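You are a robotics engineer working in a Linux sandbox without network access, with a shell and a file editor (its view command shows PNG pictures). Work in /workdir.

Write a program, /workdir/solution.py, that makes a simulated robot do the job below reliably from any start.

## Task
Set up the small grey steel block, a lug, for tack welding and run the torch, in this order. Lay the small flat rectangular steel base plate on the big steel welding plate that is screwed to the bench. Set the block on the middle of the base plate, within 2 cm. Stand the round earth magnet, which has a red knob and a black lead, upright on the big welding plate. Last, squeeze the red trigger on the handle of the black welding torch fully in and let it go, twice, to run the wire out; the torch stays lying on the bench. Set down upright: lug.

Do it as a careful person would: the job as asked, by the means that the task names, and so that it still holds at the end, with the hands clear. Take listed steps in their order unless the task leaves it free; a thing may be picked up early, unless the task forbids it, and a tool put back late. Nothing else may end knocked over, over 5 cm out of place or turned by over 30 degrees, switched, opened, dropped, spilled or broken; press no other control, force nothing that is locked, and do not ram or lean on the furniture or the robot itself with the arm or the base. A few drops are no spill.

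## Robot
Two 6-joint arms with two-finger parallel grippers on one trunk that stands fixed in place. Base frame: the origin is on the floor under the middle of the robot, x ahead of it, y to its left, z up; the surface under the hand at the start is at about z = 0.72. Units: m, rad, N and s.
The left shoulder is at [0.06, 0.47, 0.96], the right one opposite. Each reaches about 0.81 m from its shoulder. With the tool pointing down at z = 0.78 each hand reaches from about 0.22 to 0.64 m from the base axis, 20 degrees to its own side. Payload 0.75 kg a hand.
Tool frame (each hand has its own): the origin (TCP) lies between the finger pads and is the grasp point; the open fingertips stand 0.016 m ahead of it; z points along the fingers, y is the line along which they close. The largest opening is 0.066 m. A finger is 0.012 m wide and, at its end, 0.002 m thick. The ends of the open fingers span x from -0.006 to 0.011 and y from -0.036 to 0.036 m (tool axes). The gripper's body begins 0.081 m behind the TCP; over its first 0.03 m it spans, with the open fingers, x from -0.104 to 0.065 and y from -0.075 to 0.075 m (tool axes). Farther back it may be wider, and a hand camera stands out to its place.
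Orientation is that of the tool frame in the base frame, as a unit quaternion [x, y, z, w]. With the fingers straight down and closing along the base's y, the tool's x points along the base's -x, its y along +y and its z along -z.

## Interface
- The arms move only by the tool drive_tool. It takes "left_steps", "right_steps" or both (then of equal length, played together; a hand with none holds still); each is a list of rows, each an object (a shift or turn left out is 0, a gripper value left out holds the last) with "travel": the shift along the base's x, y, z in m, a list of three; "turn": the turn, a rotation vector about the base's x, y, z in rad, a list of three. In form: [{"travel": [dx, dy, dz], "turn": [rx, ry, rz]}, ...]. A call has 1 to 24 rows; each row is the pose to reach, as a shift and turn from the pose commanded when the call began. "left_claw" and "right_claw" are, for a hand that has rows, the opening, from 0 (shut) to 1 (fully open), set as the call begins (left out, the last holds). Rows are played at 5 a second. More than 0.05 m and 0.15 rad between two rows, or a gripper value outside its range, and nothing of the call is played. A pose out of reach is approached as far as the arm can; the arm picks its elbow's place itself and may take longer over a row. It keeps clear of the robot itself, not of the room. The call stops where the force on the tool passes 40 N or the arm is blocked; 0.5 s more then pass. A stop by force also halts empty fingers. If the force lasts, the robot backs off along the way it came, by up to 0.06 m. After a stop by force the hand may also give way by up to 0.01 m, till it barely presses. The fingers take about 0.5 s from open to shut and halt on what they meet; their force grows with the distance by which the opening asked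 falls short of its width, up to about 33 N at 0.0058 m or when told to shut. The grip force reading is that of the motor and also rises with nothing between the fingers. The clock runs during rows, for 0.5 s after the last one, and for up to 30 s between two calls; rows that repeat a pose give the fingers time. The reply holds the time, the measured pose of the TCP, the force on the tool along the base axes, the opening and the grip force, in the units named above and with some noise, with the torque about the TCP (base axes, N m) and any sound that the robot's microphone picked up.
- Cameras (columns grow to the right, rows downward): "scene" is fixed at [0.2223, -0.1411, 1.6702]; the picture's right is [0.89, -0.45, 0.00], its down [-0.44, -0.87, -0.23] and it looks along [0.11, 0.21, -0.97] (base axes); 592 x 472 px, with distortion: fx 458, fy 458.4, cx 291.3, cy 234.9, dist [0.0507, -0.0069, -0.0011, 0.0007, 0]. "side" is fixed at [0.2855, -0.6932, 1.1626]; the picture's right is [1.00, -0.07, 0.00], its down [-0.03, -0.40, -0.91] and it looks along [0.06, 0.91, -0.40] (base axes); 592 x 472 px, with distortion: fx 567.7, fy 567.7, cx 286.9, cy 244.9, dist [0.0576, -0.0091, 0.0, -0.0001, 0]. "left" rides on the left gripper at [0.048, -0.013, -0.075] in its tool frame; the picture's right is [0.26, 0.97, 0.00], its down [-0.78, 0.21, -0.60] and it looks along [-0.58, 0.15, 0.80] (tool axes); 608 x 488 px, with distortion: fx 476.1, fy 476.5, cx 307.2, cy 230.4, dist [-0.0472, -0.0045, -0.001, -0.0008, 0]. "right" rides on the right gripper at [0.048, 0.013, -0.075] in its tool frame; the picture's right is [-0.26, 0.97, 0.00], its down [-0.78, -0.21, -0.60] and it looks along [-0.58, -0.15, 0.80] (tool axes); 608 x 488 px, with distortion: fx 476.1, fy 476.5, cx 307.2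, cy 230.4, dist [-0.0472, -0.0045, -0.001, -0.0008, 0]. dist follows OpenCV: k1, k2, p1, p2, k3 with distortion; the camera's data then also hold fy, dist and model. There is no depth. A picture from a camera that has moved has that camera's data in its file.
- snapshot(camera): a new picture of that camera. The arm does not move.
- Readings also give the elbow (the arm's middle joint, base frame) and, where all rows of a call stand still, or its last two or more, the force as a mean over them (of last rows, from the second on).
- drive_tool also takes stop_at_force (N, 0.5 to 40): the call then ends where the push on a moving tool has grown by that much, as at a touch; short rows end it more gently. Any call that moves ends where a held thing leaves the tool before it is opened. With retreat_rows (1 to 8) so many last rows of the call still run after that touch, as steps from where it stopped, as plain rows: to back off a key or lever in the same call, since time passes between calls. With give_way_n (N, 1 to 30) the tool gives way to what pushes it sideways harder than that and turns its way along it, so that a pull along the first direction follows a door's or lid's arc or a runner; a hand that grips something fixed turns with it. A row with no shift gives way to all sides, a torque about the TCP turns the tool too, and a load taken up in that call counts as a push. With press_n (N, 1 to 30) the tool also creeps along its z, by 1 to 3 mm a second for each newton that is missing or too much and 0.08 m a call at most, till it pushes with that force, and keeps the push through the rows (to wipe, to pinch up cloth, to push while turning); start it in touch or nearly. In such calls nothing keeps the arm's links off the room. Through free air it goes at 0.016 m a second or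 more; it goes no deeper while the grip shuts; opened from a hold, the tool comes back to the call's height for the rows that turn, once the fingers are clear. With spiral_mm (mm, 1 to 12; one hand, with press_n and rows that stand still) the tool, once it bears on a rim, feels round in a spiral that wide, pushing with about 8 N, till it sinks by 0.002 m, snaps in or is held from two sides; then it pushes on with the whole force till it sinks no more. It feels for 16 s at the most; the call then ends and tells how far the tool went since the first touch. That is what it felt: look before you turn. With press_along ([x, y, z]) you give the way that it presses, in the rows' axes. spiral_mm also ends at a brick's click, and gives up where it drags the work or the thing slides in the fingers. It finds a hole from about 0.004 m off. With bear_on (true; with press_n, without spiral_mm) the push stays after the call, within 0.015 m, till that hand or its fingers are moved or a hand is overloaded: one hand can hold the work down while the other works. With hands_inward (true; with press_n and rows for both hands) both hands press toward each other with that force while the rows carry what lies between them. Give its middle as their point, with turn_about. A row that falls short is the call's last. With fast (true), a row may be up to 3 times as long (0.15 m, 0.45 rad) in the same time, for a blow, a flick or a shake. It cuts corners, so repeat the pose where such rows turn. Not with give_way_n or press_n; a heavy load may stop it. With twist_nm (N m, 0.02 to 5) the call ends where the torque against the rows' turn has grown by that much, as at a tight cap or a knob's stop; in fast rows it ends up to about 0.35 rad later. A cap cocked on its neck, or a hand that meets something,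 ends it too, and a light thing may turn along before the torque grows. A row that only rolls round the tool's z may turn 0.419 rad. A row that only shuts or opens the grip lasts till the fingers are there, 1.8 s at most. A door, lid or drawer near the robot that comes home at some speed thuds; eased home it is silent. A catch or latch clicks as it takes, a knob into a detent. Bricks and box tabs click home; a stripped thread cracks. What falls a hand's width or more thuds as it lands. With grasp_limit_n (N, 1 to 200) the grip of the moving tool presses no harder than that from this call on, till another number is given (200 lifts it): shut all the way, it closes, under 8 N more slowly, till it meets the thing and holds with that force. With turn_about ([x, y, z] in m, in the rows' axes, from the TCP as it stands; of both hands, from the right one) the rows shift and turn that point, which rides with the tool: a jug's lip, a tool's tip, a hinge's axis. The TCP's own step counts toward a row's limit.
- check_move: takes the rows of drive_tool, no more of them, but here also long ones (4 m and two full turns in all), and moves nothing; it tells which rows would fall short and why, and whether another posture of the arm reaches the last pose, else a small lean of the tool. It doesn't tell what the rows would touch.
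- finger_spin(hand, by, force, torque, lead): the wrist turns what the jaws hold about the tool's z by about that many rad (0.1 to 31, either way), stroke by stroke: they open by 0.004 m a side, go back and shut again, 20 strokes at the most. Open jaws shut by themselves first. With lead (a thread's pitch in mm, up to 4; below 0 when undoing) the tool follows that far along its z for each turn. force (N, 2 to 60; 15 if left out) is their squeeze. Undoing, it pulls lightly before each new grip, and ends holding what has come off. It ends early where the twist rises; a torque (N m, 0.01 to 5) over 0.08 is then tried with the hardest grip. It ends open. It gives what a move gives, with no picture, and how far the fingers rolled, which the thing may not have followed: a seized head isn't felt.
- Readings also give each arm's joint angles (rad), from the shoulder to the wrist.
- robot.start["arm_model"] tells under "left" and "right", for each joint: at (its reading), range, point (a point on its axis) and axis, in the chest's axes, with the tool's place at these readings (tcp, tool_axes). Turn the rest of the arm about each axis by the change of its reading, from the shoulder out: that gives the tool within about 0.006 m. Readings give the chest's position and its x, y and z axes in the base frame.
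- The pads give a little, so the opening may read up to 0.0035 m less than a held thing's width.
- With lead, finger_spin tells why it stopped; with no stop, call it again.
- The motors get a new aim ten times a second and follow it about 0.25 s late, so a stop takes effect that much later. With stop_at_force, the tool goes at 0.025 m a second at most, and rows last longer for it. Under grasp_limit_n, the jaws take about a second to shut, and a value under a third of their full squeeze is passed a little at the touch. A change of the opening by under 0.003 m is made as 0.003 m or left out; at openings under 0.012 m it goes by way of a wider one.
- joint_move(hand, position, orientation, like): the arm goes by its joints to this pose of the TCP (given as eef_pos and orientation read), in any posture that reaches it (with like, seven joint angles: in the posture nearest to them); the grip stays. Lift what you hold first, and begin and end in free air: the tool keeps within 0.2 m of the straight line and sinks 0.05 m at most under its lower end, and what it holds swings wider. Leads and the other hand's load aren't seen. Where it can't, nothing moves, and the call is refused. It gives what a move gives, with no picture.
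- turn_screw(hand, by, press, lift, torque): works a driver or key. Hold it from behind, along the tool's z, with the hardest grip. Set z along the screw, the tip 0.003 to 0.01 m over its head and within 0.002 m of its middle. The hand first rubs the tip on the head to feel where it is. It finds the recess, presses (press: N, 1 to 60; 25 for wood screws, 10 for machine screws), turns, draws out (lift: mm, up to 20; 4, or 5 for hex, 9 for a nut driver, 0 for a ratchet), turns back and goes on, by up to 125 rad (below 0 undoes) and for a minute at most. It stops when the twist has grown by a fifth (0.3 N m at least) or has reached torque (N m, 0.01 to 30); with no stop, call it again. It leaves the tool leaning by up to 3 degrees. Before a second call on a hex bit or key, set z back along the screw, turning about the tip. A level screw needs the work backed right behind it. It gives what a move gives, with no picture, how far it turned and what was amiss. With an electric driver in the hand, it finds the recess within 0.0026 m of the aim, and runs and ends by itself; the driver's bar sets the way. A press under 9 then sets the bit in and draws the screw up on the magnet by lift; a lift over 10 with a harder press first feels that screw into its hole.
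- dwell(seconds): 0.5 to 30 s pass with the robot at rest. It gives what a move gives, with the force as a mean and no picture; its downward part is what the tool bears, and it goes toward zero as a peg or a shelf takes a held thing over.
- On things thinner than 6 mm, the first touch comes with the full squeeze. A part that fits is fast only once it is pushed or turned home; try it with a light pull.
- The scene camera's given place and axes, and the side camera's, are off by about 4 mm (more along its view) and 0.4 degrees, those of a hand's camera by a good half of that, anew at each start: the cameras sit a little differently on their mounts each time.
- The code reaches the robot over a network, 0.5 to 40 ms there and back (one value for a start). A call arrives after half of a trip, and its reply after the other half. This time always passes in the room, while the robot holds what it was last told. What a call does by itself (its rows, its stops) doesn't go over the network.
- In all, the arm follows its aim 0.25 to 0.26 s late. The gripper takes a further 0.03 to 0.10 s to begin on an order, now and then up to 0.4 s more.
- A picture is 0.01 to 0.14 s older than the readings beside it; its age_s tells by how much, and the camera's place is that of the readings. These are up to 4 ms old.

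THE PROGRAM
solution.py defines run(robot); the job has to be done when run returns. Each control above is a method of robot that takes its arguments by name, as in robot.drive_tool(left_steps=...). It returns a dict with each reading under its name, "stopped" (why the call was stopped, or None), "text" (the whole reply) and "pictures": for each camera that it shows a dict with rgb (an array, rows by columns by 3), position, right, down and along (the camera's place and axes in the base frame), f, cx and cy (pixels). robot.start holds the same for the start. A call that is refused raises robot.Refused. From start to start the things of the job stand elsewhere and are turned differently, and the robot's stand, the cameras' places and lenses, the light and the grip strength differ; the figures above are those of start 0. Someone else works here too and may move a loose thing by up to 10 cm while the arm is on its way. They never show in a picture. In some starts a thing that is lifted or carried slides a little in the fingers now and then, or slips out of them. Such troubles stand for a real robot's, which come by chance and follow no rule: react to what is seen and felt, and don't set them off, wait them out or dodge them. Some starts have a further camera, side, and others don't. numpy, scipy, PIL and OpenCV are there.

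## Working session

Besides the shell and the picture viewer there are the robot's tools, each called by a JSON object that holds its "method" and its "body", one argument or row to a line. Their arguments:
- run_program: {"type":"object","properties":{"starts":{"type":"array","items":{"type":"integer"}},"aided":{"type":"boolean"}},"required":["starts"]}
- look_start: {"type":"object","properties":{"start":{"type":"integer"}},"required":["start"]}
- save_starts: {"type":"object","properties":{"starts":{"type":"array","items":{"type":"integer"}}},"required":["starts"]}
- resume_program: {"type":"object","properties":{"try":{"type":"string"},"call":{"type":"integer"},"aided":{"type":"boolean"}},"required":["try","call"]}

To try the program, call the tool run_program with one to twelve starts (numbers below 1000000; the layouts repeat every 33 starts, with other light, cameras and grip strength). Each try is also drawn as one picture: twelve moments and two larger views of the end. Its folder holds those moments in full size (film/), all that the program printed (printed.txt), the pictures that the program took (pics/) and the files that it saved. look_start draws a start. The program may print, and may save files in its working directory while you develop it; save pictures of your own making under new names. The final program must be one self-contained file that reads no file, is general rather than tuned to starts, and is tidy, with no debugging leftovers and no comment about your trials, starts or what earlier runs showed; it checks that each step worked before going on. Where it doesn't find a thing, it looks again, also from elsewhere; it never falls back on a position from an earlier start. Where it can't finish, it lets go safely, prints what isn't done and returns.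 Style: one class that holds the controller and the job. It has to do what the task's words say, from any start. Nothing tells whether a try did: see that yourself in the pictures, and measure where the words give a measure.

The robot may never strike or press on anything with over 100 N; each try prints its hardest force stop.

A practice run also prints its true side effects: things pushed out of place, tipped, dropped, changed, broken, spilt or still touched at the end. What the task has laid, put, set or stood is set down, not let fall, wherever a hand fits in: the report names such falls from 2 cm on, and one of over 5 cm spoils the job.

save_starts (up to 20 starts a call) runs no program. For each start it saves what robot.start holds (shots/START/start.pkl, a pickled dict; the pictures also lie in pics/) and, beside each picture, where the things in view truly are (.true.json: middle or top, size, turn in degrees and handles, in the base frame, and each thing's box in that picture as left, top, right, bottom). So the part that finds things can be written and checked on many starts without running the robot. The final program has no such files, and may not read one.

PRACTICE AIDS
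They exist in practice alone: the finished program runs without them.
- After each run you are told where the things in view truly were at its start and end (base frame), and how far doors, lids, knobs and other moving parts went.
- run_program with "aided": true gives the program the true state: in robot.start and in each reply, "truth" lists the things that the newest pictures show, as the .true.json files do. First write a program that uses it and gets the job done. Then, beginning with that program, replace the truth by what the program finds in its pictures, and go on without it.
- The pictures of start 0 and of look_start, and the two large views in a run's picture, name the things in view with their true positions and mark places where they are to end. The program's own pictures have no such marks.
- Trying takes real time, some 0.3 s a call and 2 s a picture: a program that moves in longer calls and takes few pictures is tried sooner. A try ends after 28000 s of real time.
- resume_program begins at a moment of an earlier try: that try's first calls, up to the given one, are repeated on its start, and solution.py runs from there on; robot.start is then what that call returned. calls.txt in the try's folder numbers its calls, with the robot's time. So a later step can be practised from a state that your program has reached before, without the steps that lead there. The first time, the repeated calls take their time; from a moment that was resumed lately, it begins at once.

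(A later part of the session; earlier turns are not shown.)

View /workdir/runs/043_start235/film.png

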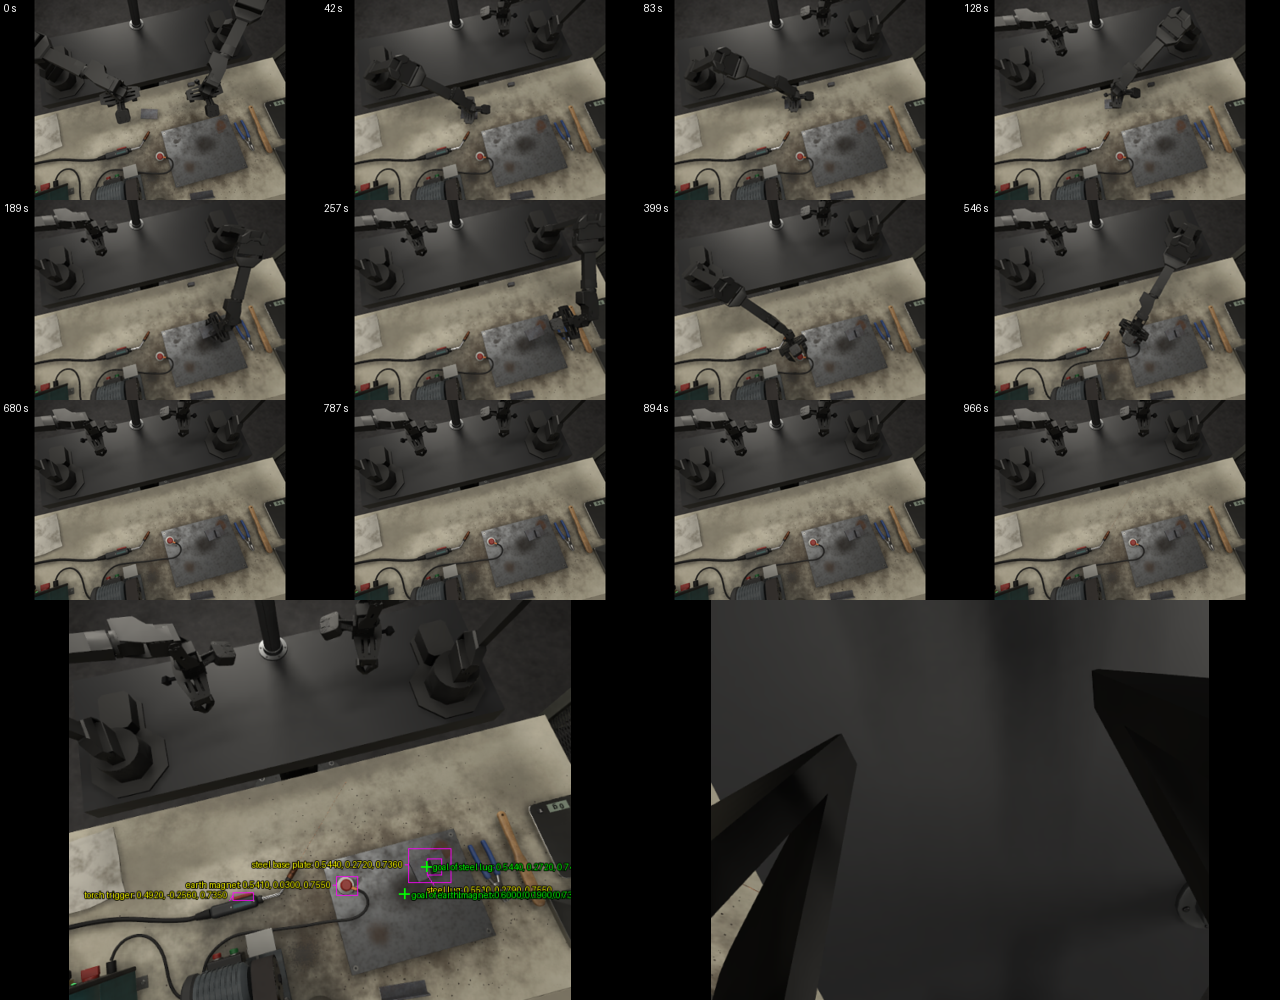

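```bash
cd /workdir/runs/043_start235; ls pics | grep png | tr '\n' ' '; echo; awk '{printf "%s:%s%s ", $1,$2,substr($4,1,1)}' calls.txt; echo; cat /workdir/dev/dbg0.py; cat /workdir/dev/p2.py | sed -n 1,332p
```

```text
000_left.png 000_right.png 000_scene.png 000_side.png 004_scene.png 007_right.png 011_right.png 014_right.png 046_scene.png 053_left.png 057_left.png 094_scene.png 099_left.png 102_left.png 105_left.png 127_scene.png 130_left.png 131_left.png 138_right.png 144_right.png 147_right.png 168_scene.png 171_left.png 172_left.png 178_left.png 185_left.png 187_left.png 206_scene.png 209_left.png 210_left.png 214_left.png 221_left.png 224_left.png 244_scene.png 247_left.png 248_left.png 252_left.png 259_left.png 262_left.png 281_scene.png 284_left.png 285_left.png 289_left.png 296_left.png 299_left.png 318_scene.png 321_left.png 322_left.png 327_right.png 329_right.png 341_scene.png 344_left.png 345_left.png 
1:4.9d 2:9.5d 3:9.6s 4:21.9d 5:21.9s 6:27.5d 7:28.7d 8:28.7s 9:33.2d 10:33.2s 11:36.5d 12:41.9d 13:44.0d 14:45.6d 15:50.9d 16:53.1d 17:58.4d 18:60.6d 19:63.7d 20:69.1d 21:70.0d 22:73.2d 23:76.3d 24:79.5d 25:82.6d 26:84.0d 27:89.3d 28:93.9d 29:99.4d 30:104.8d 31:108.1d 32:108.2s 33:117.0d 34:122.4d 35:127.8d 36:130.5d 37:130.5s 38:136.1d 39:138.2d 40:138.3s 41:142.8d 42:148.1d 43:149.1d 44:150.6d 45:156.1d 46:159.4d 47:162.6d 48:168.0d 49:173.3d 50:178.7d 51:184.0d 52:189.4d 53:193.5d 54:196.7d 55:199.8d 56:205.2d 57:206.1d 58:209.3d 59:212.4d 60:215.6d 61:218.7d 62:220.3d 63:225.6d 64:230.2d 65:235.7d 66:241.1d 67:243.2d 68:243.2s 69:251.6d 70:256.9d 71:258.7d 72:258.7s 73:264.3d 74:269.3d 75:269.3s 76:271.6d 77:271.6s 78:273.1d 79:275.4d 80:277.0d 81:278.9d 82:284.3d 83:288.4d 84:291.6d 85:295.9d 86:299.1d 87:302.2d 88:305.4d 89:308.6d 90:310.9d 91:316.3d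 92:320.9d 93:326.4d 94:331.8d 95:333.7d 96:333.8s 97:343.0d 98:344.6d 99:344.6s 100:344.9s 101:355.1d 102:356.7d 103:362.2d 104:367.6d 105:370.5d 106:370.5s 107:376.0d 108:379.6d 109:384.9d 110:388.3d 111:388.3s 112:393.8d 113:394.8d 114:394.8s 115:399.3d 116:401.1d 117:406.4d 118:407.6d 119:412.9d 120:413.9d 121:419.2d 122:423.1d 123:426.2d 124:428.2d 125:433.5d 126:438.1d 127:443.6d 128:448.9d 129:454.2d 130:459.6d 131:462.8d 132:462.8s 133:472.0d 134:476.9d 135:477.0s 136:477.2s 137:484.1d 138:489.4d 139:494.8d 140:496.1d 141:496.1s 142:501.6d 143:507.0d 144:509.6d 145:515.0d 146:518.3d 147:518.3s 148:522.8d 149:522.8s 150:527.3d 151:528.8d 152:530.6d 153:531.9d 154:533.3d 155:534.8d 156:536.4d 157:537.7d 158:539.1d 159:540.6d 160:546.0d 161:549.3d 162:554.8d 163:560.2d 164:565.5d 165:570.9d 166:572.2d 167:572.3s 168:582.1d 169:583.8d 170:583.9s 171:584.1s 172:591.2d 173:596.5d 174:599.3d 175:599.3s 176:604.8d 177:610.1d 178:612.2d 179:617.6d 180:621.0d 181:621.0s 182:625.5d 183:628.6d 184:628.6s 185:632.0d 186:633.7d 187:635.5d 188:636.8d 189:638.2d 190:639.5d 191:640.9d 192:642.2d 193:643.5d 194:645.0d 195:650.4d 196:654.9d 197:660.4d 198:665.8d 199:671.1d 200:676.5d 201:680.0d 202:680.1s 203:689.1d 204:690.8d 205:690.9s 206:691.1s 207:697.7d 208:703.1d 209:705.8d 210:705.9s 211:711.3d 212:716.7d 213:719.2d 214:724.6d 215:729.1d 216:729.2s 217:734.7d 218:735.6d 219:735.6s 220:740.2d 221:741.9d 222:743.7d 223:745.0d 224:746.4d 225:747.7d 226:749.1d 227:750.4d 228:751.6d 229:753.2d 230:758.5d 231:761.9d 232:767.4d 233:772.7d 234:778.1d 235:783.4d 236:787.0d 237:787.0s 238:797.4d 239:799.1d 240:799.2s 241:799.4s 242:806.0d 243:811.4d 244:813.9d 245:813.9s 246:819.4d 247:824.7d 248:827.5d 249:832.8d 250:836.2d 251:836.2s 252:841.7d 253:842.6d 254:842.7s 255:847.2d 256:848.7d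 257:850.5d 258:851.9d 259:853.2d 260:854.7d 261:856.0d 262:857.4d 263:858.6d 264:860.2d 265:865.5d 266:868.9d 267:874.3d 268:879.7d 269:885.0d 270:890.4d 271:893.9d 272:894.0s 273:903.4d 274:905.2d 275:905.2s 276:905.6s 277:912.8d 278:914.6d 279:920.1d 280:922.6d 281:922.7s 282:924.5d 283:924.6s 284:926.1d 285:927.8d 286:929.4d 287:930.9d 288:933.0d 289:934.5d 290:935.9d 291:937.8d 292:943.3d 293:946.1d 294:946.1s 295:954.9d 296:956.6d 297:956.7s 298:957.0s 299:963.9d 300:965.6d 


import pickle, time, traceback, builtins
TR=open('trace.txt','w')
def print(*a,**k):
    builtins.print(*a,file=TR,flush=True)
    if not str(a[0]).startswith(('  ','SURVEY','PLAN','Setback','DRAG')): builtins.print(*[str(x)[-300:] for x in a])
np.set_printoptions(suppress=True, precision=1, linewidth=200)
LOG=[]; JL=[]
TN={BASE_PLATE:'steel base plate',LUG:'steel lug',MAGNET:'earth magnet',TORCH_HANDLE:'torch trigger'}
def fmt(t): return f'({t.foot[0]*1000:.1f},{t.foot[1]*1000:.1f},{t.foot[2]*1000:.0f}) {np.degrees(t.yaw):.1f}'
def fp(p): return f'({p[0]*1000:.1f},{p[1]*1000:.1f},{p[2]*1000:.1f}) {np.degrees(p[3]):.1f} {np.degrees(p[4]):.1f}'
def pack(view): return SimpleNamespace(**{**vars(view),'rgb':view.rgb.astype(np.uint8),'usable':view.usable.copy()})
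class Spy:
    def __init__(s,robot): s.r=robot; s.start=robot.start if 'left' in (robot.start.get('pictures') or {}) and 'right' in robot.start['pictures'] else dict(robot.start,pictures={c:robot.snapshot(camera=c)['pictures'][c] for c in ('left','right','scene')}); s.Refused=robot.Refused; s.T={}; s.n=0; s.up(robot.start)
    def up(s,r):
        t=r.get('truth')
        if t:
            for x in (t['things'] if isinstance(t,dict) else t): s.T[x['name']]=x
        return r
    def __getattr__(s,k):
        def f(**kw):
            s.n+=1
            return s.up(getattr(s.r,k)(**kw))
        return f
_fit=fit_thing
def fit_thing(view,thing,pivot,spread,reaches,*a,**k):
    r=_fit(view,thing,pivot,spread,reaches,*a,**k); LAST['fit']=r
    return r
LAST={}
class Dbg(Job):
    def truth(self,kind):
        t=self.robot.T[TN[kind]]; c=np.array(t['centre'])
        if kind==TORCH_HANDLE:
            y=np.arctan2(t['axis'][1],t['axis'][0])-np.pi/2
            return thing_at(c+about(2,y)@[0,.016,0],BENCH_Z,y,kind)
        return thing_at(c,t['foot_top_z'][0],np.radians(t['yaw']),kind)
    def drive(self,hand,stops,**k):
        a=self.arms[hand]
        try: super().drive(hand,stops,**k)
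        finally:
            e=self.pose(hand)-stops[-1]
            print(f"  #{self.robot.n} t{self.reading['clock']} {hand[0]} to {fp(stops[-1])} err {e[:3]*1000} {np.degrees(wrap(e[3:]))} F{np.round(self.reading[hand+'_contact_force'])} w{self.width(hand)*1000:.1f}",'touch' if k.get('touching') else round(a.stickiness*1000))
    def set_fingers(self,hand,o,*a,**k):
        w=super().set_fingers(hand,o,*a,**k); print(f"  #{self.robot.n} fingers {o} w {w*1000:.1f} grip {self.reading[hand+'_grip_force']} at {fp(self.pose(hand))}",self.reading.get('heard')); return w
    def look(self,camera):
        v=super().look(camera)
        LOG.append(dict(n=self.robot.n,cam=camera,view=pack(v),T=dict(self.robot.T),things=dict(self.things),plate=self.plate,pose=self.true_pose(camera) if camera in HANDS else None))
        return v
    def sight(self,hand,thing,radius):
        LAST['fit']=None; r=super().sight(hand,thing,radius)
        LOG[-1].update(thing=thing,radius=radius); f=LAST['fit']; a=self.arms[hand]
        print(f"  #{self.robot.n} sight {thing.size} {fmt(thing)} ->",r and f"{fmt(r)} {r.size if r.size!=thing.size else ''}",f and f"share {f[3]:.2f}",f"tilt {np.degrees(Rotation.from_matrix(a.tilt).as_rotvec())} rise {a.rise*1000:.1f} mount {a.mount_share:.2f}")
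        return r
    def identify(self,kind,view,spot=None):
        r=super().identify(kind,view,spot); c=sorted(LAST['found'],key=lambda x:-x[0])
        b=[x for x in c if np.linalg.norm(x[1].foot-c[0][1].foot)>.03]
        print(f"SURVEY #{self.robot.n} {TN[kind]} {'' if spot is None else spot[:2]*1000}",r and fmt(r),f"{c[0][0] if c else 0:.2f}/{b[0][0] if b else 0:.2f}",b and fmt(b[0][1]))
        return r
    def inspect(self,t):
        r=super().inspect(t); b=self.things.get(BASE_PLATE); print('SURVEY inspect',fmt(t),r and (fmt(r),r.size,b and to_local(b,r.foot)[:2]*1000)); return r
    def transfer(self,kind,plan):
        print(f"PLAN {TN[kind]} {plan.hand} cost {plan.cost:.1f} turn {np.degrees(plan.turn):.0f} lean {np.degrees(plan.lean):.0f} goal {fmt(plan.goal)}")
        super().transfer(kind,plan)
    def note_top(self,p):
        super().note_top(p); print('  top',round(max(t@w for t in self.lug_tops for w in (p,p[::-1])),2),self.lug_up)
    def drag(self,*a):
        r=super().drag(*a); print('DRAG',r); return r
    def slide_torch_back(self,*a):
        r=super().slide_torch_back(*a); print('PLAN push torch',r,fmt(self.things[TORCH_HANDLE]),fmt(self.torch_home)); return r
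    def draw_in(self,*a):
        print('PLAN draw in'); super().draw_in(*a)
    def slide_magnet(self,*a):
        print('PLAN slide magnet'); return super().slide_magnet(*a)
_lik=likeliest
def likeliest(found,least):
    LAST['found']=found; return _lik(found,least)
def run(robot):
    t0=time.time(); J=Dbg(Spy(robot))
    try: J.work()
    except Exception: print(traceback.format_exc())
    pickle.dump(LOG,open('log.pkl','wb')); print('real',round(time.time()-t0),'calls',J.robot.n,'clock',J.reading['clock'])


# ---------------------------------------------------------------- arms and planning

HANDS = ("left", "right")
SHOULDER = {"left": np.array([0.06, 0.47, 0.96]), "right": np.array([0.06, -0.47, 0.96])}
UPPER_ARM, FOREARM, WRIST = 0.3059, 0.300, 0.1997
JOINT_LOW = np.array([-2.6, -2.8, 0.65, -2.6, 0.25, -2.95])
JOINT_HIGH = np.array([2.6, -0.21, 2.75, 2.6, 2.1, 2.95])
LIFT, ELBOW = 1, 2   # the joints that raise the upper arm and bend the elbow
STRETCHED = 1.25     # an elbow that is bent less than this
PARKED = {"left": np.array([0.0, 0.21, 0.97, -1.8, 0.0]),
          "right": np.array([0.0, -0.21, 0.97, 1.8, 0.0])}

# Boxes to keep clear of, as x, y and z ranges: the robot's platform in the base frame; the
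# grinder, its rest, post and buttons, the pot, the welder and the hand tools from the middle
# of the welding plate (x to the right along it, y away from the robot); the torch in its frame.
PLATFORM = ((-0.3, 0.18), (-0.6, 0.6), (0.78, 0.84))
FIXTURES = (((0.365, 0.62), (0.035, 0.35), (0, 0.19)),
            ((0.363, 0.43), (-0.02, 0.035), (0.1, 0.115)),
            ((0.425, 0.438), (0.008, 0.025), (0, 0.11)),
            ((0.46, 0.545), (0.0, 0.045), (0, 0.065)),
            ((0.25, 0.36), (0.17, 0.28), (0, 0.105)),
            ((0.73, 1.1), (-0.04, 0.4), (0, 0.28)),
            ((-0.36, -0.22), (-0.16, 0.11), (0, 0.04)),
            ((0.0, 0.16), (0.18, 0.26), (0, 0.04)))
TORCH = (((-0.04, 0.12), (-0.021, 0.021), (0, 0.03)),
         ((-0.11, -0.04), (-0.005, 0.015), (0, 0.022)),
         ((-0.19, -0.11), (-0.075, 0.015), (0, 0.022)))

GAPS = (0.004, -0.001, -0.006)   # to those boxes; the smaller ones use up their safety margin

YAWS = np.radians(np.arange(0, 360, 10))
LEANS = np.radians(np.arange(-30, 51, 10))
STAGES = corners(np.arange(0.28, 0.62, 0.03), np.arange(-0.2, 0.25, 0.03), (BENCH_Z,))
LOOKOUTS = corners((0.28, 0.5), np.linspace(-0.4, 0.4, 5), (BENCH_Z,))
MIDDLE = np.array([0.35, 0, BENCH_Z])   # of the bench within reach
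PLATE_SPOTS = corners(np.linspace(-0.15, 0.15, 4), (-0.1, 0, 0.1), (WELDING_PLATE[2],))


def tool_axes(poses):
    return about(2, poses[..., 3]) @ about(1, np.pi - poses[..., 4])


def joint_angles(hand, place, axes):
    """Waist, shoulder, elbow, forearm roll, wrist pitch and wrist roll for these tool poses."""
    reach = place - WRIST * axes[..., 2] - SHOULDER[hand]
    span = np.linalg.norm(reach, axis=-1)
    waist, rise = np.arctan2(reach[..., 1], reach[..., 0]), np.arcsin(reach[..., 2] / span)
    upper, fore = (np.arccos(np.clip((a * a + span ** 2 - b * b) / (2 * a * span), -1, 1))
                   for a, b in ((UPPER_ARM, FOREARM), (FOREARM, UPPER_ARM)))
    w = about(1, rise - fore) @ about(2, -waist) @ axes @ about(1, -np.pi / 2)
    return np.stack([waist, -rise - upper, upper + fore, np.arctan2(w[..., 1, 0], -w[..., 2, 0]),
                     np.arccos(np.clip(w[..., 0, 0], -1, 1)),
                     np.arctan2(w[..., 0, 1], w[..., 0, 2])], -1)


def tool_pose(hand, q):
    """The tool's place and axes at these joint angles."""
    upper = about(2, q[..., 0]) @ about(1, q[..., 1])
    fore = upper @ about(1, q[..., 2])
    axes = (fore @ about(0, q[..., 3]) @ about(1, q[..., 4]) @ about(0, q[..., 5])
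            @ about(1, np.pi / 2))
    return (SHOULDER[hand] + UPPER_ARM * upper[..., 0] + FOREARM * fore[..., 0]
            + WRIST * axes[..., 2]), axes


def step_between(hand, start, end):
    """The tool's shift and turn from one set of joint angles to another."""
    (origin, place), (before, after) = tool_pose(hand, np.array([start, end]))
    return place - origin, Rotation.from_matrix(after @ before.T).as_rotvec()


def soft_joints(q, stickiness):
    """How far each joint sags under the arm's weight, and how far friction lets it trail."""
    forearm = FOREARM * np.cos(q[LIFT] + q[ELBOW])
    reach = UPPER_ARM * np.cos(q[LIFT]) + forearm
    return (np.array([0, 0.063 * reach, 0.02 * forearm, 0, 0, 0]),
            np.array([0.002, stickiness * max(reach, 0.25), 0.0065, 0.001, 0.002, 0.002]))


def pose_of(place, axes):
    yaw = np.arctan2(-axes[0, 1], axes[1, 1])
    return np.r_[place, yaw, np.arctan2(axes[:2, 2] @ [np.cos(yaw), np.sin(yaw)], -axes[2, 2])]


def backed(pose, distance, aside=0.0):
    """The pose drawn back along the fingers, and shifted toward the camera's side."""
    moved = np.array(pose, float)
    moved[..., :3] += tool_axes(moved) @ np.array([aside, 0, -distance])
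    return moved


def raised(pose, height):
    return pose + np.array([0, 0, height, 0, 0])


def swung(hand, pose, angle):
    """The pose to which the waist alone takes the hand."""
    place = SHOULDER[hand] + about(2, angle) @ (pose[:3] - SHOULDER[hand])
    return np.r_[place, pose[3] + angle, pose[4]]


def path_through(hand, stops, stride):
    """Poses a stride apart from stop to stop, ending gently.

    The wrist swings round the shoulder, so the arm is nowhere more stretched than at a stop.
    """
    stops = np.array(stops, float)
    offset = backed(stops, WRIST)[:, :2] - SHOULDER[hand][:2]
    bearing = np.arctan2(offset[:, 1], offset[:, 0])
    z, yaw, lean = stops[:, 2:].T
    polar = np.c_[np.hypot(*offset.T), bearing, z, wrap(yaw - bearing), lean]
    rows = []
    for a, b in zip(polar, polar[1:]):
        d = b - a
        shift = np.linalg.norm([d[0], d[1] * max(a[0], b[0]), d[2]])
        turn = np.hypot(d[1] + d[3], d[4])
        count = int(np.ceil(max(shift / stride, turn / 0.12, 1e-6)))
        rows += [a + d * (k + 1) / count for k in range(count)]
    rows.insert(-1, b - 0.3 * d / count)
    radius, bearing, z, yaw, lean = np.array(rows).T
    path = np.c_[radius * np.cos(bearing), radius * np.sin(bearing), z, yaw + bearing, lean]
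    path[:, :2] += SHOULDER[hand][:2] + WRIST * tool_axes(path)[:, :2, 2]
    return path


def in_turns(start, end, bend):
    """Steps between two sets of joint angles, each with the joint that moves alone, if any.

    In a stretched arm the friction of shoulder and elbow together reads as a force that would
    stop it. So they move in turns, with the shoulder always on the raised side of the way
    and the elbow going by no more than `bend` at a time. With no `bend` they move together.
    """
    if not bend or min(start[ELBOW], end[ELBOW]) > STRETCHED:
        return [(end, None)]
    way = np.linspace(start, end, 2 + int(abs(end - start)[ELBOW] / bend))
    rising, steps = end[LIFT] < start[LIFT], []
    for a, b in zip(way, way[1:]):
        middle = np.array(a if rising else b)
        middle[LIFT] = min(a[LIFT], b[LIFT])
        steps += zip((middle, b), (LIFT, ELBOW) if rising else (ELBOW, LIFT))
    return steps


def gripper_balls(hand):
    """Balls (x, y, z, radius) in the tool frame that cover the gripper; the fingers come first."""
    fingers = [(0.003, side * y, z, r) for side in (-1, 1) for y, z, r in
               ((0.034, 0.011, 0.005), (0.038, -0.005, 0.01), (0.042, -0.025, 0.016),
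                (0.049, -0.055, 0.025))]
    rail = [(0, y, -0.088, 0.022) for y in (-0.058, -0.02, 0.02, 0.058)]
    camera = (0.052, -0.013 if hand == "left" else 0.013, -0.082, 0.02)
    body = [(-0.095, 0, -0.112, 0.03), (-0.055, 0, -0.115, 0.032)]
    return np.array(fingers + rail + [camera] + body + [(0, 0, z, 0.04) for z in (-0.13, -0.2)])


def extent(thing):
    """The thing as an obstacle: its frame and its box."""
    length, width, height = thing.size
    return thing, ((-length / 2, length / 2), (-width / 2, width / 2), (0, height))


def higher_than(level, obstacles):
    return [(frame, box) for frame, box in obstacles if frame.foot[2] + box[2][1] > level + 0.003]


def distance_to(obstacles, points):
    """How far each point is from the nearest obstacle."""
    nearest = np.ones(np.shape(points)[:-1])
    for frame, box in obstacles:
        low, high = np.array(box).T
        local = to_local(frame, points)
        nearest = np.minimum(nearest, np.linalg.norm(local - np.clip(local, low, high), axis=-1))
    return nearest


def awkwardness(hand, poses, obstacles, load=np.zeros((0, 4)), least_gap=GAPS[0]):
    """The cost of each pose: it rises near a joint's limit or an obstacle, to infinity."""
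    axes = tool_axes(poses)
    q = joint_angles(hand, poses[..., :3], axes)
    margin = np.minimum(q - JOINT_LOW, JOINT_HIGH - q)
    cost = np.where(margin.min(-1) > 0, (np.clip(1 - margin / 0.4, 0, 1) ** 2).sum(-1), np.inf)
    cost += 8 * np.maximum(STRETCHED - q[..., ELBOW], 0) ** 2
    possible = np.isfinite(cost)
    balls = np.vstack([gripper_balls(hand), load])
    centres = poses[possible][:, None, :3] + balls[:, :3] @ axes[possible].swapaxes(1, 2)
    gaps = distance_to(obstacles, centres) - balls[:, 3]
    over_bench = (centres[..., 2] - balls[:, 3] - BENCH_Z)[:, 8:len(balls) - len(load)]
    gap = np.minimum(gaps.min(1), over_bench.min(1))
    cost[possible] += np.where(gap > least_gap, 3 * np.maximum(1 - gap / 0.025, 0) ** 2, np.inf)
    return cost


def vantage(hand, pose, obstacles):
    """A pose from which the hand's camera looks down on this one, as upright as the arm lets it."""
    leans = np.minimum(pose[4], (0.2, 0.35, 0.5, 0.7, 0.9))
    poses = backed(np.c_[np.tile(pose[:4], (len(leans), 1)), leans], 0.11, 0.035)
    return poses[(np.minimum(awkwardness(hand, poses, obstacles), 20) + 5 * leans).argmin()]


def way_up(hand, pose, obstacles):
    """The steepest free way off a pose, between straight up and back along the fingers."""
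    for way in np.linspace(raised(pose, 1), backed(pose, 1), 5) - pose:
        poses = pose + np.outer((0.02, 0.04, 0.06), way)
        if np.isfinite(awkwardness(hand, poses, obstacles, least_gap=0.008)).all():
            break
    return way


def grip_of(size):
    """How a thing is held: how far ahead of the TCP and how high on it, the turns of the hand
    against its length that fit with their costs, and the cost of leaning."""
    turns = np.full(len(YAWS), np.inf)
    if size == MAGNET:
        return 0.004, 0.037, np.zeros(len(YAWS)), 1.0
    turns[::18] = 0
    if size == BASE_PLATE:
        return 0.014, 0.002, turns, 8.0
    if size == TORCH_HANDLE:
        return 0.012, 0.015, turns, 3.0
    if size == LUG_FALLEN[0]:
        return 0.012, 0.011, np.roll(turns, 9), 0.5
    if size == LUG_FALLEN[1]:
        return 0.012, 0.022, turns, 0.5
    turns[9::18] = 0.5
    return 0.007, 0.023, turns, 2.0


def grasp_pose(size, foot, yaw, lean):
    """The hand's pose on a thing that stands at foot; the last three may be arrays."""
    depth, height = grip_of(size)[:2]
    angles = np.stack(np.broadcast_arrays(foot[..., 0], yaw, lean)[1:], -1)
    axes = about(2, angles[..., 0]) @ about(1, np.pi - angles[..., 1])
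    lift = height + (0.005 * np.abs(np.sin(angles[..., 1:])) if size == BASE_PLATE else 0)
    return np.concatenate([foot + lift * UP - axes @ np.array([0.004, 0, depth]), angles], -1)


def grasp_costs(hand, size, feet, yaws, room):
    """The cost of holding a thing at each foot, by yaw and lean of the hand.

    `room` holds the obstacles, the gap to them, and the poses at which things have gone wrong.
    """
    feet = np.reshape(feet, (-1, 1, 1, 3))
    obstacles = higher_than(feet[..., 2].max(), room.obstacles)
    poses = grasp_pose(size, feet, yaws[:, None], LEANS)
    cost = awkwardness(hand, poses, obstacles, least_gap=room.gap) + grip_of(size)[3] * LEANS ** 2
    possible = np.isfinite(cost)
    cost[possible] += 0.3 * awkwardness(hand, backed(poses[possible], 0.05), obstacles,
                                        least_gap=room.gap)
    for failed_hand, failed in room.failures:
        apart = wrap(poses - failed) / [0.018, 0.018, 0.018, 0.6, 0.4]
        cost += 1.5 * (failed_hand == hand) * np.exp(-(apart ** 2).sum(-1))
    return cost


def tipping(lug, up):
    """How to tip a lug whose top points along `up`: into which size, by which turns of the hand.

    Tipping brings up the face that lies ahead of the hand. None for a lug that stands right.
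    """
    turns = grip_of(lug.size)[2]
    if lug.size in LUG_FALLEN:
        ahead = about(2, lug.yaw + YAWS)[..., 0]
        return SimpleNamespace(into=LUG, turns=np.where(ahead @ up > -0.5, turns, np.inf))
    if up[2] < -0.5:
        return SimpleNamespace(into=LUG_FALLEN[0], turns=grip_of(LUG_FALLEN[0])[2])
    return None


def place_costs(hand, size, feet, room, tip):
    """The cost of setting a thing down at each foot, by yaw and by the lean at which it was taken.

    A lug is tipped by taking it at the least lean and setting it down at the greatest.
    """
    cost = grasp_costs(hand, tip.into if tip else size, feet, YAWS, room)
    return np.where(LEANS == LEANS[0], cost[..., -1:], np.inf) if tip else cost


def best_transfer(thing, feet, prices, room, tip=None):
    """The easiest way to take a thing and set it down at one of these feet.

    `prices` is the cost of the thing ending at each foot with each of YAWS.
    """
    turn_costs = tip.turns if tip else grip_of(thing.size)[2]
    best = SimpleNamespace(cost=np.inf)
    for hand in HANDS:
        picks = grasp_costs(hand, thing.size, thing.foot, thing.yaw + YAWS, room)[0]
        picks = picks + turn_costs[:, None]
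        places = place_costs(hand, thing.size, feet, room, tip)
        for turn, lean in np.argwhere(np.isfinite(picks)):
            swing = np.abs(wrap(YAWS - thing.yaw - YAWS[turn]))
            total = picks[turn, lean] + places[..., lean] + np.roll(prices, turn, 1) + 0.2 * swing
            spot, yaw = np.unravel_index(total.argmin(), total.shape)
            if total[spot, yaw] < best.cost:
                goal = thing_at(feet[spot], feet[spot][2], YAWS[yaw] - YAWS[turn],
                                tip.into if tip else thing.size)
                best = SimpleNamespace(cost=total[spot, yaw], hand=hand, goal=goal, turn=YAWS[turn],
                                       lean=LEANS[lean], last_lean=LEANS[-1 if tip else lean])
    return best


def onward_costs(size, stages, feet, prices, room, tip):
    """What it costs to bring a thing on to one of these feet from each stage and each of YAWS."""
    turn_costs = tip.turns if tip else grip_of(size)[2]
    onward = np.full((len(stages), len(YAWS)), np.inf)
    for hand in HANDS:
        places = place_costs(hand, size, feet, room, tip) + prices.min(1)[:, None, None]
        whole = (grasp_costs(hand, size, stages, YAWS, room) + places.min((0, 1))).min(-1)
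        for turn in np.flatnonzero(np.isfinite(turn_costs)):
            onward = np.minimum(onward, np.roll(whole, -turn, 1) + turn_costs[turn])
    return onward


def best_route(hand, start, goal, obstacles, load=np.zeros((0, 4))):
    """The stops from start to goal: up, across and down, as low as the obstacles let it be.

    A load is kept above the higher of its two places, and may be drawn back as it is lifted.
    """
    heights, behind = (0, 0.015, 0.035, 0.06, 0.1, 0.16), -np.r_[about(2, start[3])[:, 0], 0, 0]
    least = 0.03 + np.maximum([goal[2] - start[2], start[2] - goal[2]], 0) if len(load) else (0, 0)
    routes, climb = [], 30 if len(load) else 8
    backs = (0, 0.05, 0.09) if len(load) else (0,)
    for up, down, back in itertools.product(heights, heights, backs):
        stops = [start, raised(start, least[0] + up) + back * behind,
                 raised(goal, least[1] + down), goal]
        path = path_through(hand, stops, 0.015)
        away = np.minimum(*(np.linalg.norm(path[:, :3] - end[:3], axis=1) for end in (start, goal)))
        cost = np.where(away > 0.03, awkwardness(hand, path, obstacles, load),
                        awkwardness(hand, path, obstacles))
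        worst = np.sort(np.minimum(cost, 30))[-5:].mean()
        routes.append((worst + climb * (up + down) + 3 * back, stops))
    return min(routes, key=lambda route: route[0])[1][1:]
```

```bash
cd /workdir/dev; cat p1.py p1b.py p2.py p3.py dbg0.py > ../solution.py; cat >> ../solution.py <<'E'
ROUNDS=2
E
```

```text
(no output)
```

{"method": "resume_program", "body": {
  "try": "043_start235",
  "call": 131
}}

```text
start 235: the program ran to its end; ended at 932 s after 144 calls; force stops 1, the hardest at 40 N; side effects: earth magnet was let fall 3 cm into its place; picture: runs/044_start235/film.png
truly, at the start (base frame, m): steel base plate middle [0.341, -0.061, 0.724], turned 73.0 degrees; welding plate top [0.6, 0.19, 0.732], turned -90.0 degrees; steel lug middle [0.229, 0.235, 0.735], turned -94.0 degrees; steel base plate top top [0.341, -0.061, 0.728], turned 73.0 degrees; earth magnet middle [0.591, -0.057, 0.743], turned 64.0 degrees; torch trigger middle [0.494, -0.256, 0.735], slid to -0.0 (shut 0.0, open 0.005); welding torch middle [0.485, -0.236, 0.735], turned -90.0 degrees; pliers middle [0.602, 0.427, 0.728], turned 5.0 degrees; drive wheel middle [0.7, -0.215, 0.85], turned to 0.0 degrees (shut 0.0, open 360.0); bench grinder start button middle [0.622, -0.299, 0.765], slid to -0.0 (shut 0.0, open 0.005); bench grinder stop button middle [0.622, -0.343, 0.765], slid to -0.0 (shut 0.0, open 0.005)
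truly, at the end (base frame, m): steel base plate middle [0.544, 0.272, 0.736], turned 98.0 degrees; welding plate top [0.6, 0.19, 0.732], turned -90.0 degrees; steel lug middle [0.551, 0.279, 0.755], turned -2.0 degrees; steel base plate top top [0.544, 0.272, 0.74], turned 98.0 degrees; earth magnet middle [0.526, 0.016, 0.755], turned 55.0 degrees; torch trigger middle [0.494, -0.256, 0.735], slid to -0.0 (shut 0.0, open 0.005)
truly, parts that move: torch trigger slides from 0 (shut) to 5 (open) mm: -0 at the start, -0 to -0 on the way, -0 at the end; drive wheel turns from 0 (shut) to 360 (open) degrees: 0 at the start, 0 to 0 on the way, 0 at the end; bench grinder start button slides from 0 (shut) to 5 (open) mm: -0 at the start, -0 to -0 on the way, -0 at the end; bench grinder stop button slides from 0 (shut) to 5 (open) mm: -0 at the start, -0 to -0 on the way, -0 at the end; bench scale tare button slides from 0 (shut) to 2 (open) mm: -0 at the start, -0 to -0 on the way, -0 at the end; welder power switch turns from 0 (shut) to 90 (open) degrees: 90 at the start, 90 to 90 on the way, 90 at the end; spool lid turns from 0 (shut) to 100 (open) degrees: -0 at the start, -0 to -0 on the way, -0 at the end
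Not done: standing the earth magnet on the welding plate; squeezing the torch's trigger twice.
real 313 calls 141 clock 931.5
```

```bash
cd /workdir/dev; cp old10/../../runs/043_start235/solution.py ../solution.py; md5sum ../solution.py; cut -c1-210 /workdir/runs/044_start235/trace.txt
```

```text
915b4c94dfe1b5e5b8cfdc190b9f7905  ../solution.py
  #1 t464.5 l to (0.0,210.0,970.0) -103.1 0.0 err [ 0.4  1.3 -2. ] [-0.1 -0.4] F[ 3. 11. -5.] w65.9 43
  #2 t466.1 r to (0.0,-210.0,970.0) 103.1 0.0 err [ 0.1 -3.2 -0.8] [ 0.3 -0.3] F[ 1. -6. -6.] w65.9 45
SURVEY #3 torch trigger  (514.9,-252.6,720) 270.7 0.75/-1.10 (489.5,-2.5,732) 119.4
SURVEY #3 earth magnet  (506.5,5.1,732) 0.0 0.65/0.00 []
SURVEY #3 steel base plate  (543.2,282.5,732) 97.5 0.90/0.42 (541.2,324.4,732) 105.0
SURVEY #3 steel lug  None 0.00/0.00 []
  #4 t473.0 l to (224.0,97.0,1000.0) 300.0 0.0 err [-1.3 -0.5  0.7] [-0.1  0.1] F[-8. 15. -6.] w65.9 43
SURVEY #5 steel lug [280.   0.] None 0.00/0.00 []
  #7 t480.4 l to (378.3,102.2,976.3) 320.0 10.0 err [ 0.2  1.3 -2.5] [ 0.3 -0.5] F[-0. -1.  3.] w65.9 43
SURVEY #8 steel lug [500.   0.] None 0.35/0.28 (598.7,-43.9,720) 105.0
  #10 t489.6 l to (0.0,210.0,970.0) -103.1 0.0 err [-0.3 -1.9  3.2] [0.1 0.5] F[ -2. -14.   1.] w65.9 43
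  #11 t493.2 r to (240.4,-247.2,1015.2) 50.0 -10.0 err [-0.6  0.6  2.6] [-0.3  0.4] F[-8. -8. -7.] w65.9 45
SURVEY #12 steel lug [ 280. -200.] None 0.00/0.00 []
  #13 t496.9 r to (0.0,-210.0,970.0) 103.1 0.0 err [-0.5  1.3  1.2] [ 0.1 -0. ] F[-2. 14.  4.] w65.9 45
  #14 t500.4 l to (240.4,247.2,1015.2) 310.0 -10.0 err [ 0.5 -0.7 -1. ] [-0.5 -0.1] F[-9. 10. -6.] w65.9 43
SURVEY #15 steel lug [280. 200.] None 0.00/0.00 []
  #16 t504.3 l to (0.0,210.0,970.0) -103.1 0.0 err [ 1.6 -0.1 -0.6] [ 0.4 -0.4] F[ -2. -13.   3.] w65.9 43
  #17 t509.4 r to (403.0,-256.0,1000.0) 30.0 0.0 err [ 1.7 -0.7  0.3] [ 0.  -0.2] F[-13.  -7.  -6.] w65.9 45
SURVEY #18 steel lug [ 500. -200.] None 0.29/0.26 (516.5,-400.6,720) 105.0
  #19 t514.7 r to (0.0,-210.0,970.0) 103.1 0.0 err [-1.3  0.1 -2.4] [-0.1  0. ] F[-1. 13.  3.] w65.9 45
  #20 t519.8 l to (403.0,256.0,1000.0) 330.0 0.0 err [-1.9 -0.8  0.2] [-0.1  0.5] F[-15.   8.  -7.] w65.9 43
SURVEY #21 steel lug [500. 200.] None 0.28/0.00 []
  #22 t523.7 l to (222.0,421.1,1015.2) 340.0 -10.0 err [ 1.6  0.8 -1.1] [-0.1  0.3] F[11. -5.  4.] w65.9 43
SURVEY #23 steel lug [280. 400.] None 0.00/0.00 []
  #24 t528.2 l to (0.0,210.0,970.0) -103.1 0.0 err [0.7 2.9 0.8] [ 0.3 -0.6] F[ 4. 12. -3.] w65.9 43
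  #25 t532.5 r to (222.0,-421.1,1015.2) 20.0 -10.0 err [-0.7  0.1  0.6] [0.2 0.2] F[ 7.  4. -1.] w65.9 45
SURVEY #26 steel lug [ 280. -400.] None 0.31/0.30 (512.5,-406.7,720) 120.0
  #27 t537.1 r to (439.3,-410.7,1015.2) 10.0 -10.0 err [ 0.5 -0.2 -0.8] [ 0.  -0.1] F[-14.  -1.  -5.] w65.9 45
SURVEY #28 steel lug [ 500. -400.] None 0.35/0.29 (487.3,-525.9,720) 45.0
  #30 t544.4 r to (0.0,-210.0,970.0) 103.1 0.0 err [ 1.2 -0.1  2.2] [-0.5  0. ] F[-2. 13.  2.] w65.9 45
  #32 t551.5 l to (439.3,410.7,1015.2) 350.0 -10.0 err [-2.2 -2.4  1.8] [-0.3  0.1] F[-8.  2. -1.] w65.9 43
SURVEY #33 steel lug [500. 400.] None 0.00/0.00 []
  #37 t572.5 l to (501.1,53.8,854.6) 120.0 -30.0 err [-1.  -0.4 -1.2] [-0.  -0.1] F[-4.  3.  4.] w65.9 43
  #38 sight (0.04, 0.02, 0.03) (509.9,38.5,732) 0.0 -> None share 0.21 tilt [0. 0. 0.] rise 0.0 mount 1.00
  #46 t612.2 l to (459.9,80.4,837.3) 320.0 10.0 err [-0.3  0.8 -2.1] [ 0.2 -0.4] F[-13.  16.   1.] w65.9 43
  #47 sight (0.04, 0.02, 0.03) (509.9,38.5,732) 0.0 -> None share 0.28 tilt [0. 0. 0.] rise 0.0 mount 1.00
SURVEY inspect (509.9,38.5,732) 0.0 None
  #55 t651.8 l to (511.7,135.1,855.8) 120.0 -20.0 err [ 2.8 -0.4  5.9] [0.1 0.1] F[-2.  1. -7.] w65.9 43
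  #56 sight (0.04, 0.02, 0.03) (509.7,138.5,732) 0.0 -> None share 0.16 tilt [0. 0. 0.] rise 0.0 mount 1.00
  #63 t689.8 l to (469.9,161.5,847.0) 330.0 0.0 err [-0.9 -1.4 -2.7] [-0.1  0.4] F[-2.  2.  3.] w65.9 43
  #64 sight (0.04, 0.02, 0.03) (509.7,138.5,732) 0.0 -> None share 0.25 tilt [0. 0. 0.] rise 0.0 mount 1.00
SURVEY inspect (509.7,138.5,732) 0.0 None
  #67 t702.9 l to (525.6,87.3,808.6) 330.0 30.0 err [-0.8  2.  -1.7] [ 0.2 -0.2] F[ 6. -5.  5.] w65.9 43
  #68 sight (0.04, 0.02, 0.03) (609.9,38.6,732) 0.0 -> None share 0.22 tilt [0. 0. 0.] rise 0.0 mount 1.00
  #70 t712.8 l to (547.4,113.2,808.6) 310.0 30.0 err [ 1.  -0.8 -0.4] [-0.2 -0.2] F[-2.  2.  4.] w65.9 43
  #71 sight (0.04, 0.02, 0.03) (609.9,38.6,732) 0.0 -> None share 0.27 tilt [0. 0. 0.] rise 0.0 mount 1.00
SURVEY inspect (609.9,38.6,732) 0.0 None
  #73 t722.3 l to (480.0,273.7,847.0) 310.0 0.0 err [0.7 0.  2.1] [-0.1  0.5] F[14. -6. -6.] w65.9 43
  #74 sight (0.1, 0.06, 0.008) (543.2,282.5,732) 97.5 -> (544.2,274.4,732) 99.9  share 0.86 tilt [-0.7  1.3  0. ] rise 2.9 mount 1.00
  top 1.0 [0. 0. 1.]
  #75 sight (0.04, 0.02, 0.03) (510.5,230.3,732) 0.0 -> (555.3,278.6,732) 0.6  share 0.57 tilt [-1.6  1.1 -0. ] rise 1.4 mount 1.00
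SURVEY inspect (509.5,238.5,732) 0.0 ('(554.3,286.7,740) 0.6', (0.04, 0.02, 0.03), array([  2.7, -11.6]))
PLAN slide magnet
  #77 t734.3 l to (458.6,54.9,865.8) -46.2 20.1 err [-1.3  0.2 -1.2] [ 0.2 -0.3] F[-1. -0.  4.] w65.9 43
  #78 sight (0.05, 0.05, 0.046) (506.5,5.1,732) 0.0 -> (505.5,-6.6,732) 0.0  share 0.90 tilt [-1.   1.2 -0. ] rise -0.9 mount 1.00
  #81 t747.4 l to (506.5,-7.6,834.5) -46.2 30.0 err [-1.3  1.2  2.4] [0.1 0.1] F[ 2. -3.  5.] w65.9 43
  #83 t757.3 l to (506.5,-7.6,796.5) -46.2 30.0 err [ 1.  -0.4 -1.6] [-0.1 -0.3] F[-4.  3.  4.] w65.9 43
  #84 sight (0.05, 0.05, 0.046) (505.5,-6.6,732) 0.0 -> (502.1,-8.4,732) 0.0  share 0.88 tilt [-0.2  0.4 -0. ] rise -1.1 mount 1.00
  #85 t761.9 l to (503.1,-9.5,780.5) -46.2 30.0 err [ 1.9  0.1 -0.5] [-0.   0.2] F[-6.  7.  5.] w65.9 43
  #86 sight (0.05, 0.05, 0.046) (502.1,-8.4,732) 0.0 -> (501.8,-8.1,732) 0.0  share 0.94 tilt [0.7 0.6 0. ] rise -1.2 mount 1.00
  #87 t766.4 l to (502.8,-9.2,774.5) -46.2 30.0 err [-1.3  0.5 -3.7] [-0.1 -0.1] F[ 11. -11.   1.] w65.9 44
  #88 t769.5 l to (502.8,-9.2,774.5) -46.2 30.0 err [ 0.3 -1.2  5.1] [0.1 0.1] F[-4.  6. -6.] w65.9 42
  #89 t773.9 l to (502.8,-9.2,774.5) -46.2 30.0 err [-0.3 -0.3 -0.6] [-0.  -0.1] F[-2.  1.  4.] w65.9 40
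  #90 fingers 0.0 w 31.3 grip 32.6 at (502.8,-9.3,773.7) -46.2 29.9 None
  #91 t777.4 l to (521.6,8.8,773.7) -43.9 29.9 err [-18.3 -17.5  -0.1] [-2.2  0.3] F[-12.   1.   6.] w31.3 40
  #92 t778.7 l to (530.7,18.1,773.7) -42.7 29.9 err [-26.4 -26.   -0.1] [-3.2  0.2] F[-22.   4.   5.] w31.3 40
  #93 t780.1 l to (539.7,27.6,773.7) -41.6 29.9 err [-33.9 -33.9  -0.2] [-4.3  0.2] F[-26.   4.   6.] w31.3 40
  #94 t781.4 l to (548.4,37.3,773.7) -40.4 29.9 err [-41.3 -42.4  -0.2] [-5.1  0.2] F[-20.  -9.   6.] w31.3 40
  #95 t782.8 l to (557.0,47.2,773.7) -39.3 29.9 err [-48.1 -50.6  -0.3] [-6.1  0.1] F[-35.   2.   5.] w31.3 40
  #96 t784.2 l to (565.4,57.2,773.7) -38.1 29.9 err [-54.6 -59.   -0.4] [-7. -0.] F[-30.  -9.   6.] w31.3 40
  #97 t785.5 l to (573.5,67.4,773.7) -37.0 29.9 err [-61.4 -69.2  -0.2] [-7.9  0.2] F[ 3. -3.  1.] w31.3 40
Setback: the left hand stopped in row 4 (left hand): the arm was blocked; the commanded pose is now the measured one.
  #98 fingers 1.0 w 65.9 grip 0.0 at (512.0,-1.7,773.3) -44.9 29.9 None
  #100 t795.7 l to (512.0,-1.7,833.3) -44.9 29.9 err [-2.2  1.3 -4. ] [-0.1 -0.6] F[-6.  6. -7.] w65.9 41
  #105 t818.2 l to (0.0,210.0,970.0) -103.1 0.0 err [ 0.3 -0.2 -3.8] [-0.1  0.2] F[ -2. -14.   0.] w65.9 41
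SURVEY #106 torch trigger  (514.9,-250.4,720) 273.2 0.71/-0.94 (499.8,4.2,732) 120.6
SURVEY #106 earth magnet  (516.4,11.9,732) 0.0 0.66/0.00 []
SURVEY #106 steel base plate  (546.2,282.9,732) 97.5 0.87/0.44 (537.5,327.9,732) 112.5
SURVEY #106 steel lug  None 0.00/0.00 []
  #109 t834.6 l to (531.3,326.5,855.0) 300.0 0.0 err [1.1 1.4 3.3] [-0.  -0.1] F[-2. -0.  4.] w65.9 41
  #110 sight (0.1, 0.06, 0.008) (546.2,282.9,732) 97.5 -> (547.9,272.3,732) 100.4  share 0.74 tilt [-1.1  0.3 -0. ] rise 2.9 mount 1.00
  top 1.0 [0. 0. 1.]
  #111 sight (0.04, 0.02, 0.03) (556.1,276.1,740) 0.6 -> (553.0,277.4,740) 0.6  share 0.37 tilt [-1.7  1.3  0. ] rise 3.1 mount 1.00
SURVEY inspect (554.3,286.7,740) 0.6 ('(551.3,288.0,740) 0.6', (0.04, 0.02, 0.03), array([ 4.4, -5.8]))
PLAN slide magnet
  #115 t853.7 l to (467.6,60.9,865.8) -45.1 20.1 err [-1.9 -0.9 -2.2] [ 0.1 -0.1] F[-0.  0.  5.] w65.9 41
  #116 sight (0.05, 0.05, 0.046) (516.4,11.9,732) 0.0 -> (514.5,0.8,732) 0.0  share 0.90 tilt [-0.8  1.4  0. ] rise -0.6 mount 1.00
  #119 t866.3 l to (515.6,-0.3,834.5) -45.1 30.0 err [0.9 0.5 4.1] [-0.1  0.1] F[ 4. -5.  6.] w65.9 41
  #121 t876.2 l to (515.6,-0.3,796.5) -45.1 30.0 err [-1.   0.8 -3.1] [ 0.1 -0.2] F[-3.  4.  6.] w65.9 41
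  #122 sight (0.05, 0.05, 0.046) (514.5,0.8,732) 0.0 -> (511.0,-1.0,732) -0.0  share 0.90 tilt [0.3 0.5 0. ] rise -1.2 mount 1.00
  #123 t880.7 l to (512.1,-2.0,780.5) -45.1 30.0 err [ 1.1 -1.   2. ] [-0.1  0.1] F[1. 0. 5.] w65.9 41
  #124 sight (0.05, 0.05, 0.046) (511.0,-1.0,732) -0.0 -> (510.8,-0.8,732) 0.0  share 0.94 tilt [0.8 0.6 0. ] rise -1.2 mount 1.00
  #125 t885.2 l to (511.9,-1.8,774.5) -45.1 30.0 err [-0.5  0.3 -2.1] [0.3 0. ] F[-4.  5.  5.] w65.9 41
  #126 fingers 0.0 w 31.3 grip 32.6 at (511.6,-2.0,772.8) -45.1 30.0 None
  #127 t888.7 l to (530.1,16.4,772.8) -42.8 30.0 err [-18.3 -17.9  -0.1] [-2.5 -0.2] F[-26.  12.   3.] w31.3 41
  #128 t890.0 l to (539.1,25.9,772.8) -41.6 30.0 err [-26.5 -26.9  -0.1] [-3.5 -0.2] F[-13.  -8.   5.] w31.3 41
  #129 t891.4 l to (547.9,35.6,772.8) -40.5 30.0 err [-33.3 -34.9  -0.2] [-4.3 -0.2] F[-27.   4.   4.] w31.3 41
  #130 t892.7 l to (556.5,45.4,772.8) -39.3 30.0 err [-40.3 -43.   -0.3] [-5.2 -0.1] F[-28.  -3.   4.] w31.3 41
  #131 t894.1 l to (564.9,55.5,772.8) -38.2 30.0 err [-47.  -51.7  -0.4] [-6.2 -0.1] F[-25.  -9.   4.] w31.3 41
  #132 t895.4 l to (573.0,65.6,772.8) -37.0 30.0 err [-53.2 -60.6  -0.4] [-7.2 -0.2] F[-35.  -2.   4.] w31.3 41
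  #133 t896.6 l to (581.0,76.0,772.8) -35.9 30.0 err [-60.2 -70.3   0. ] [-8.3 -0.1] F[ 3. -4.  2.] w31.3 41
Setback: the left hand stopped in row 4 (left hand): the force on the tool passed its limit at 40 N (the readings are from after the stop); the commanded pose is now the measured one.
  #134 fingers 1.0 w 65.9 grip 0.2 at (520.6,5.5,772.7) -44.2 29.9 None
  #136 t906.8 l to (520.6,5.5,832.7) -44.2 29.9 err [-1.6  0.8 -4.3] [-0.  -0.3] F[-2.  2. -6.] w65.9 41
  #141 t931.5 l to (0.0,210.0,970.0) -103.1 0.0 err [-1.8 -1.3 -1.6] [-0.2  0.2] F[ -2. -15.   1.] w65.9 41
Not done: standing the earth magnet on the welding plate; squeezing the torch's trigger twice.
real 313 calls 141 clock 931.5
```

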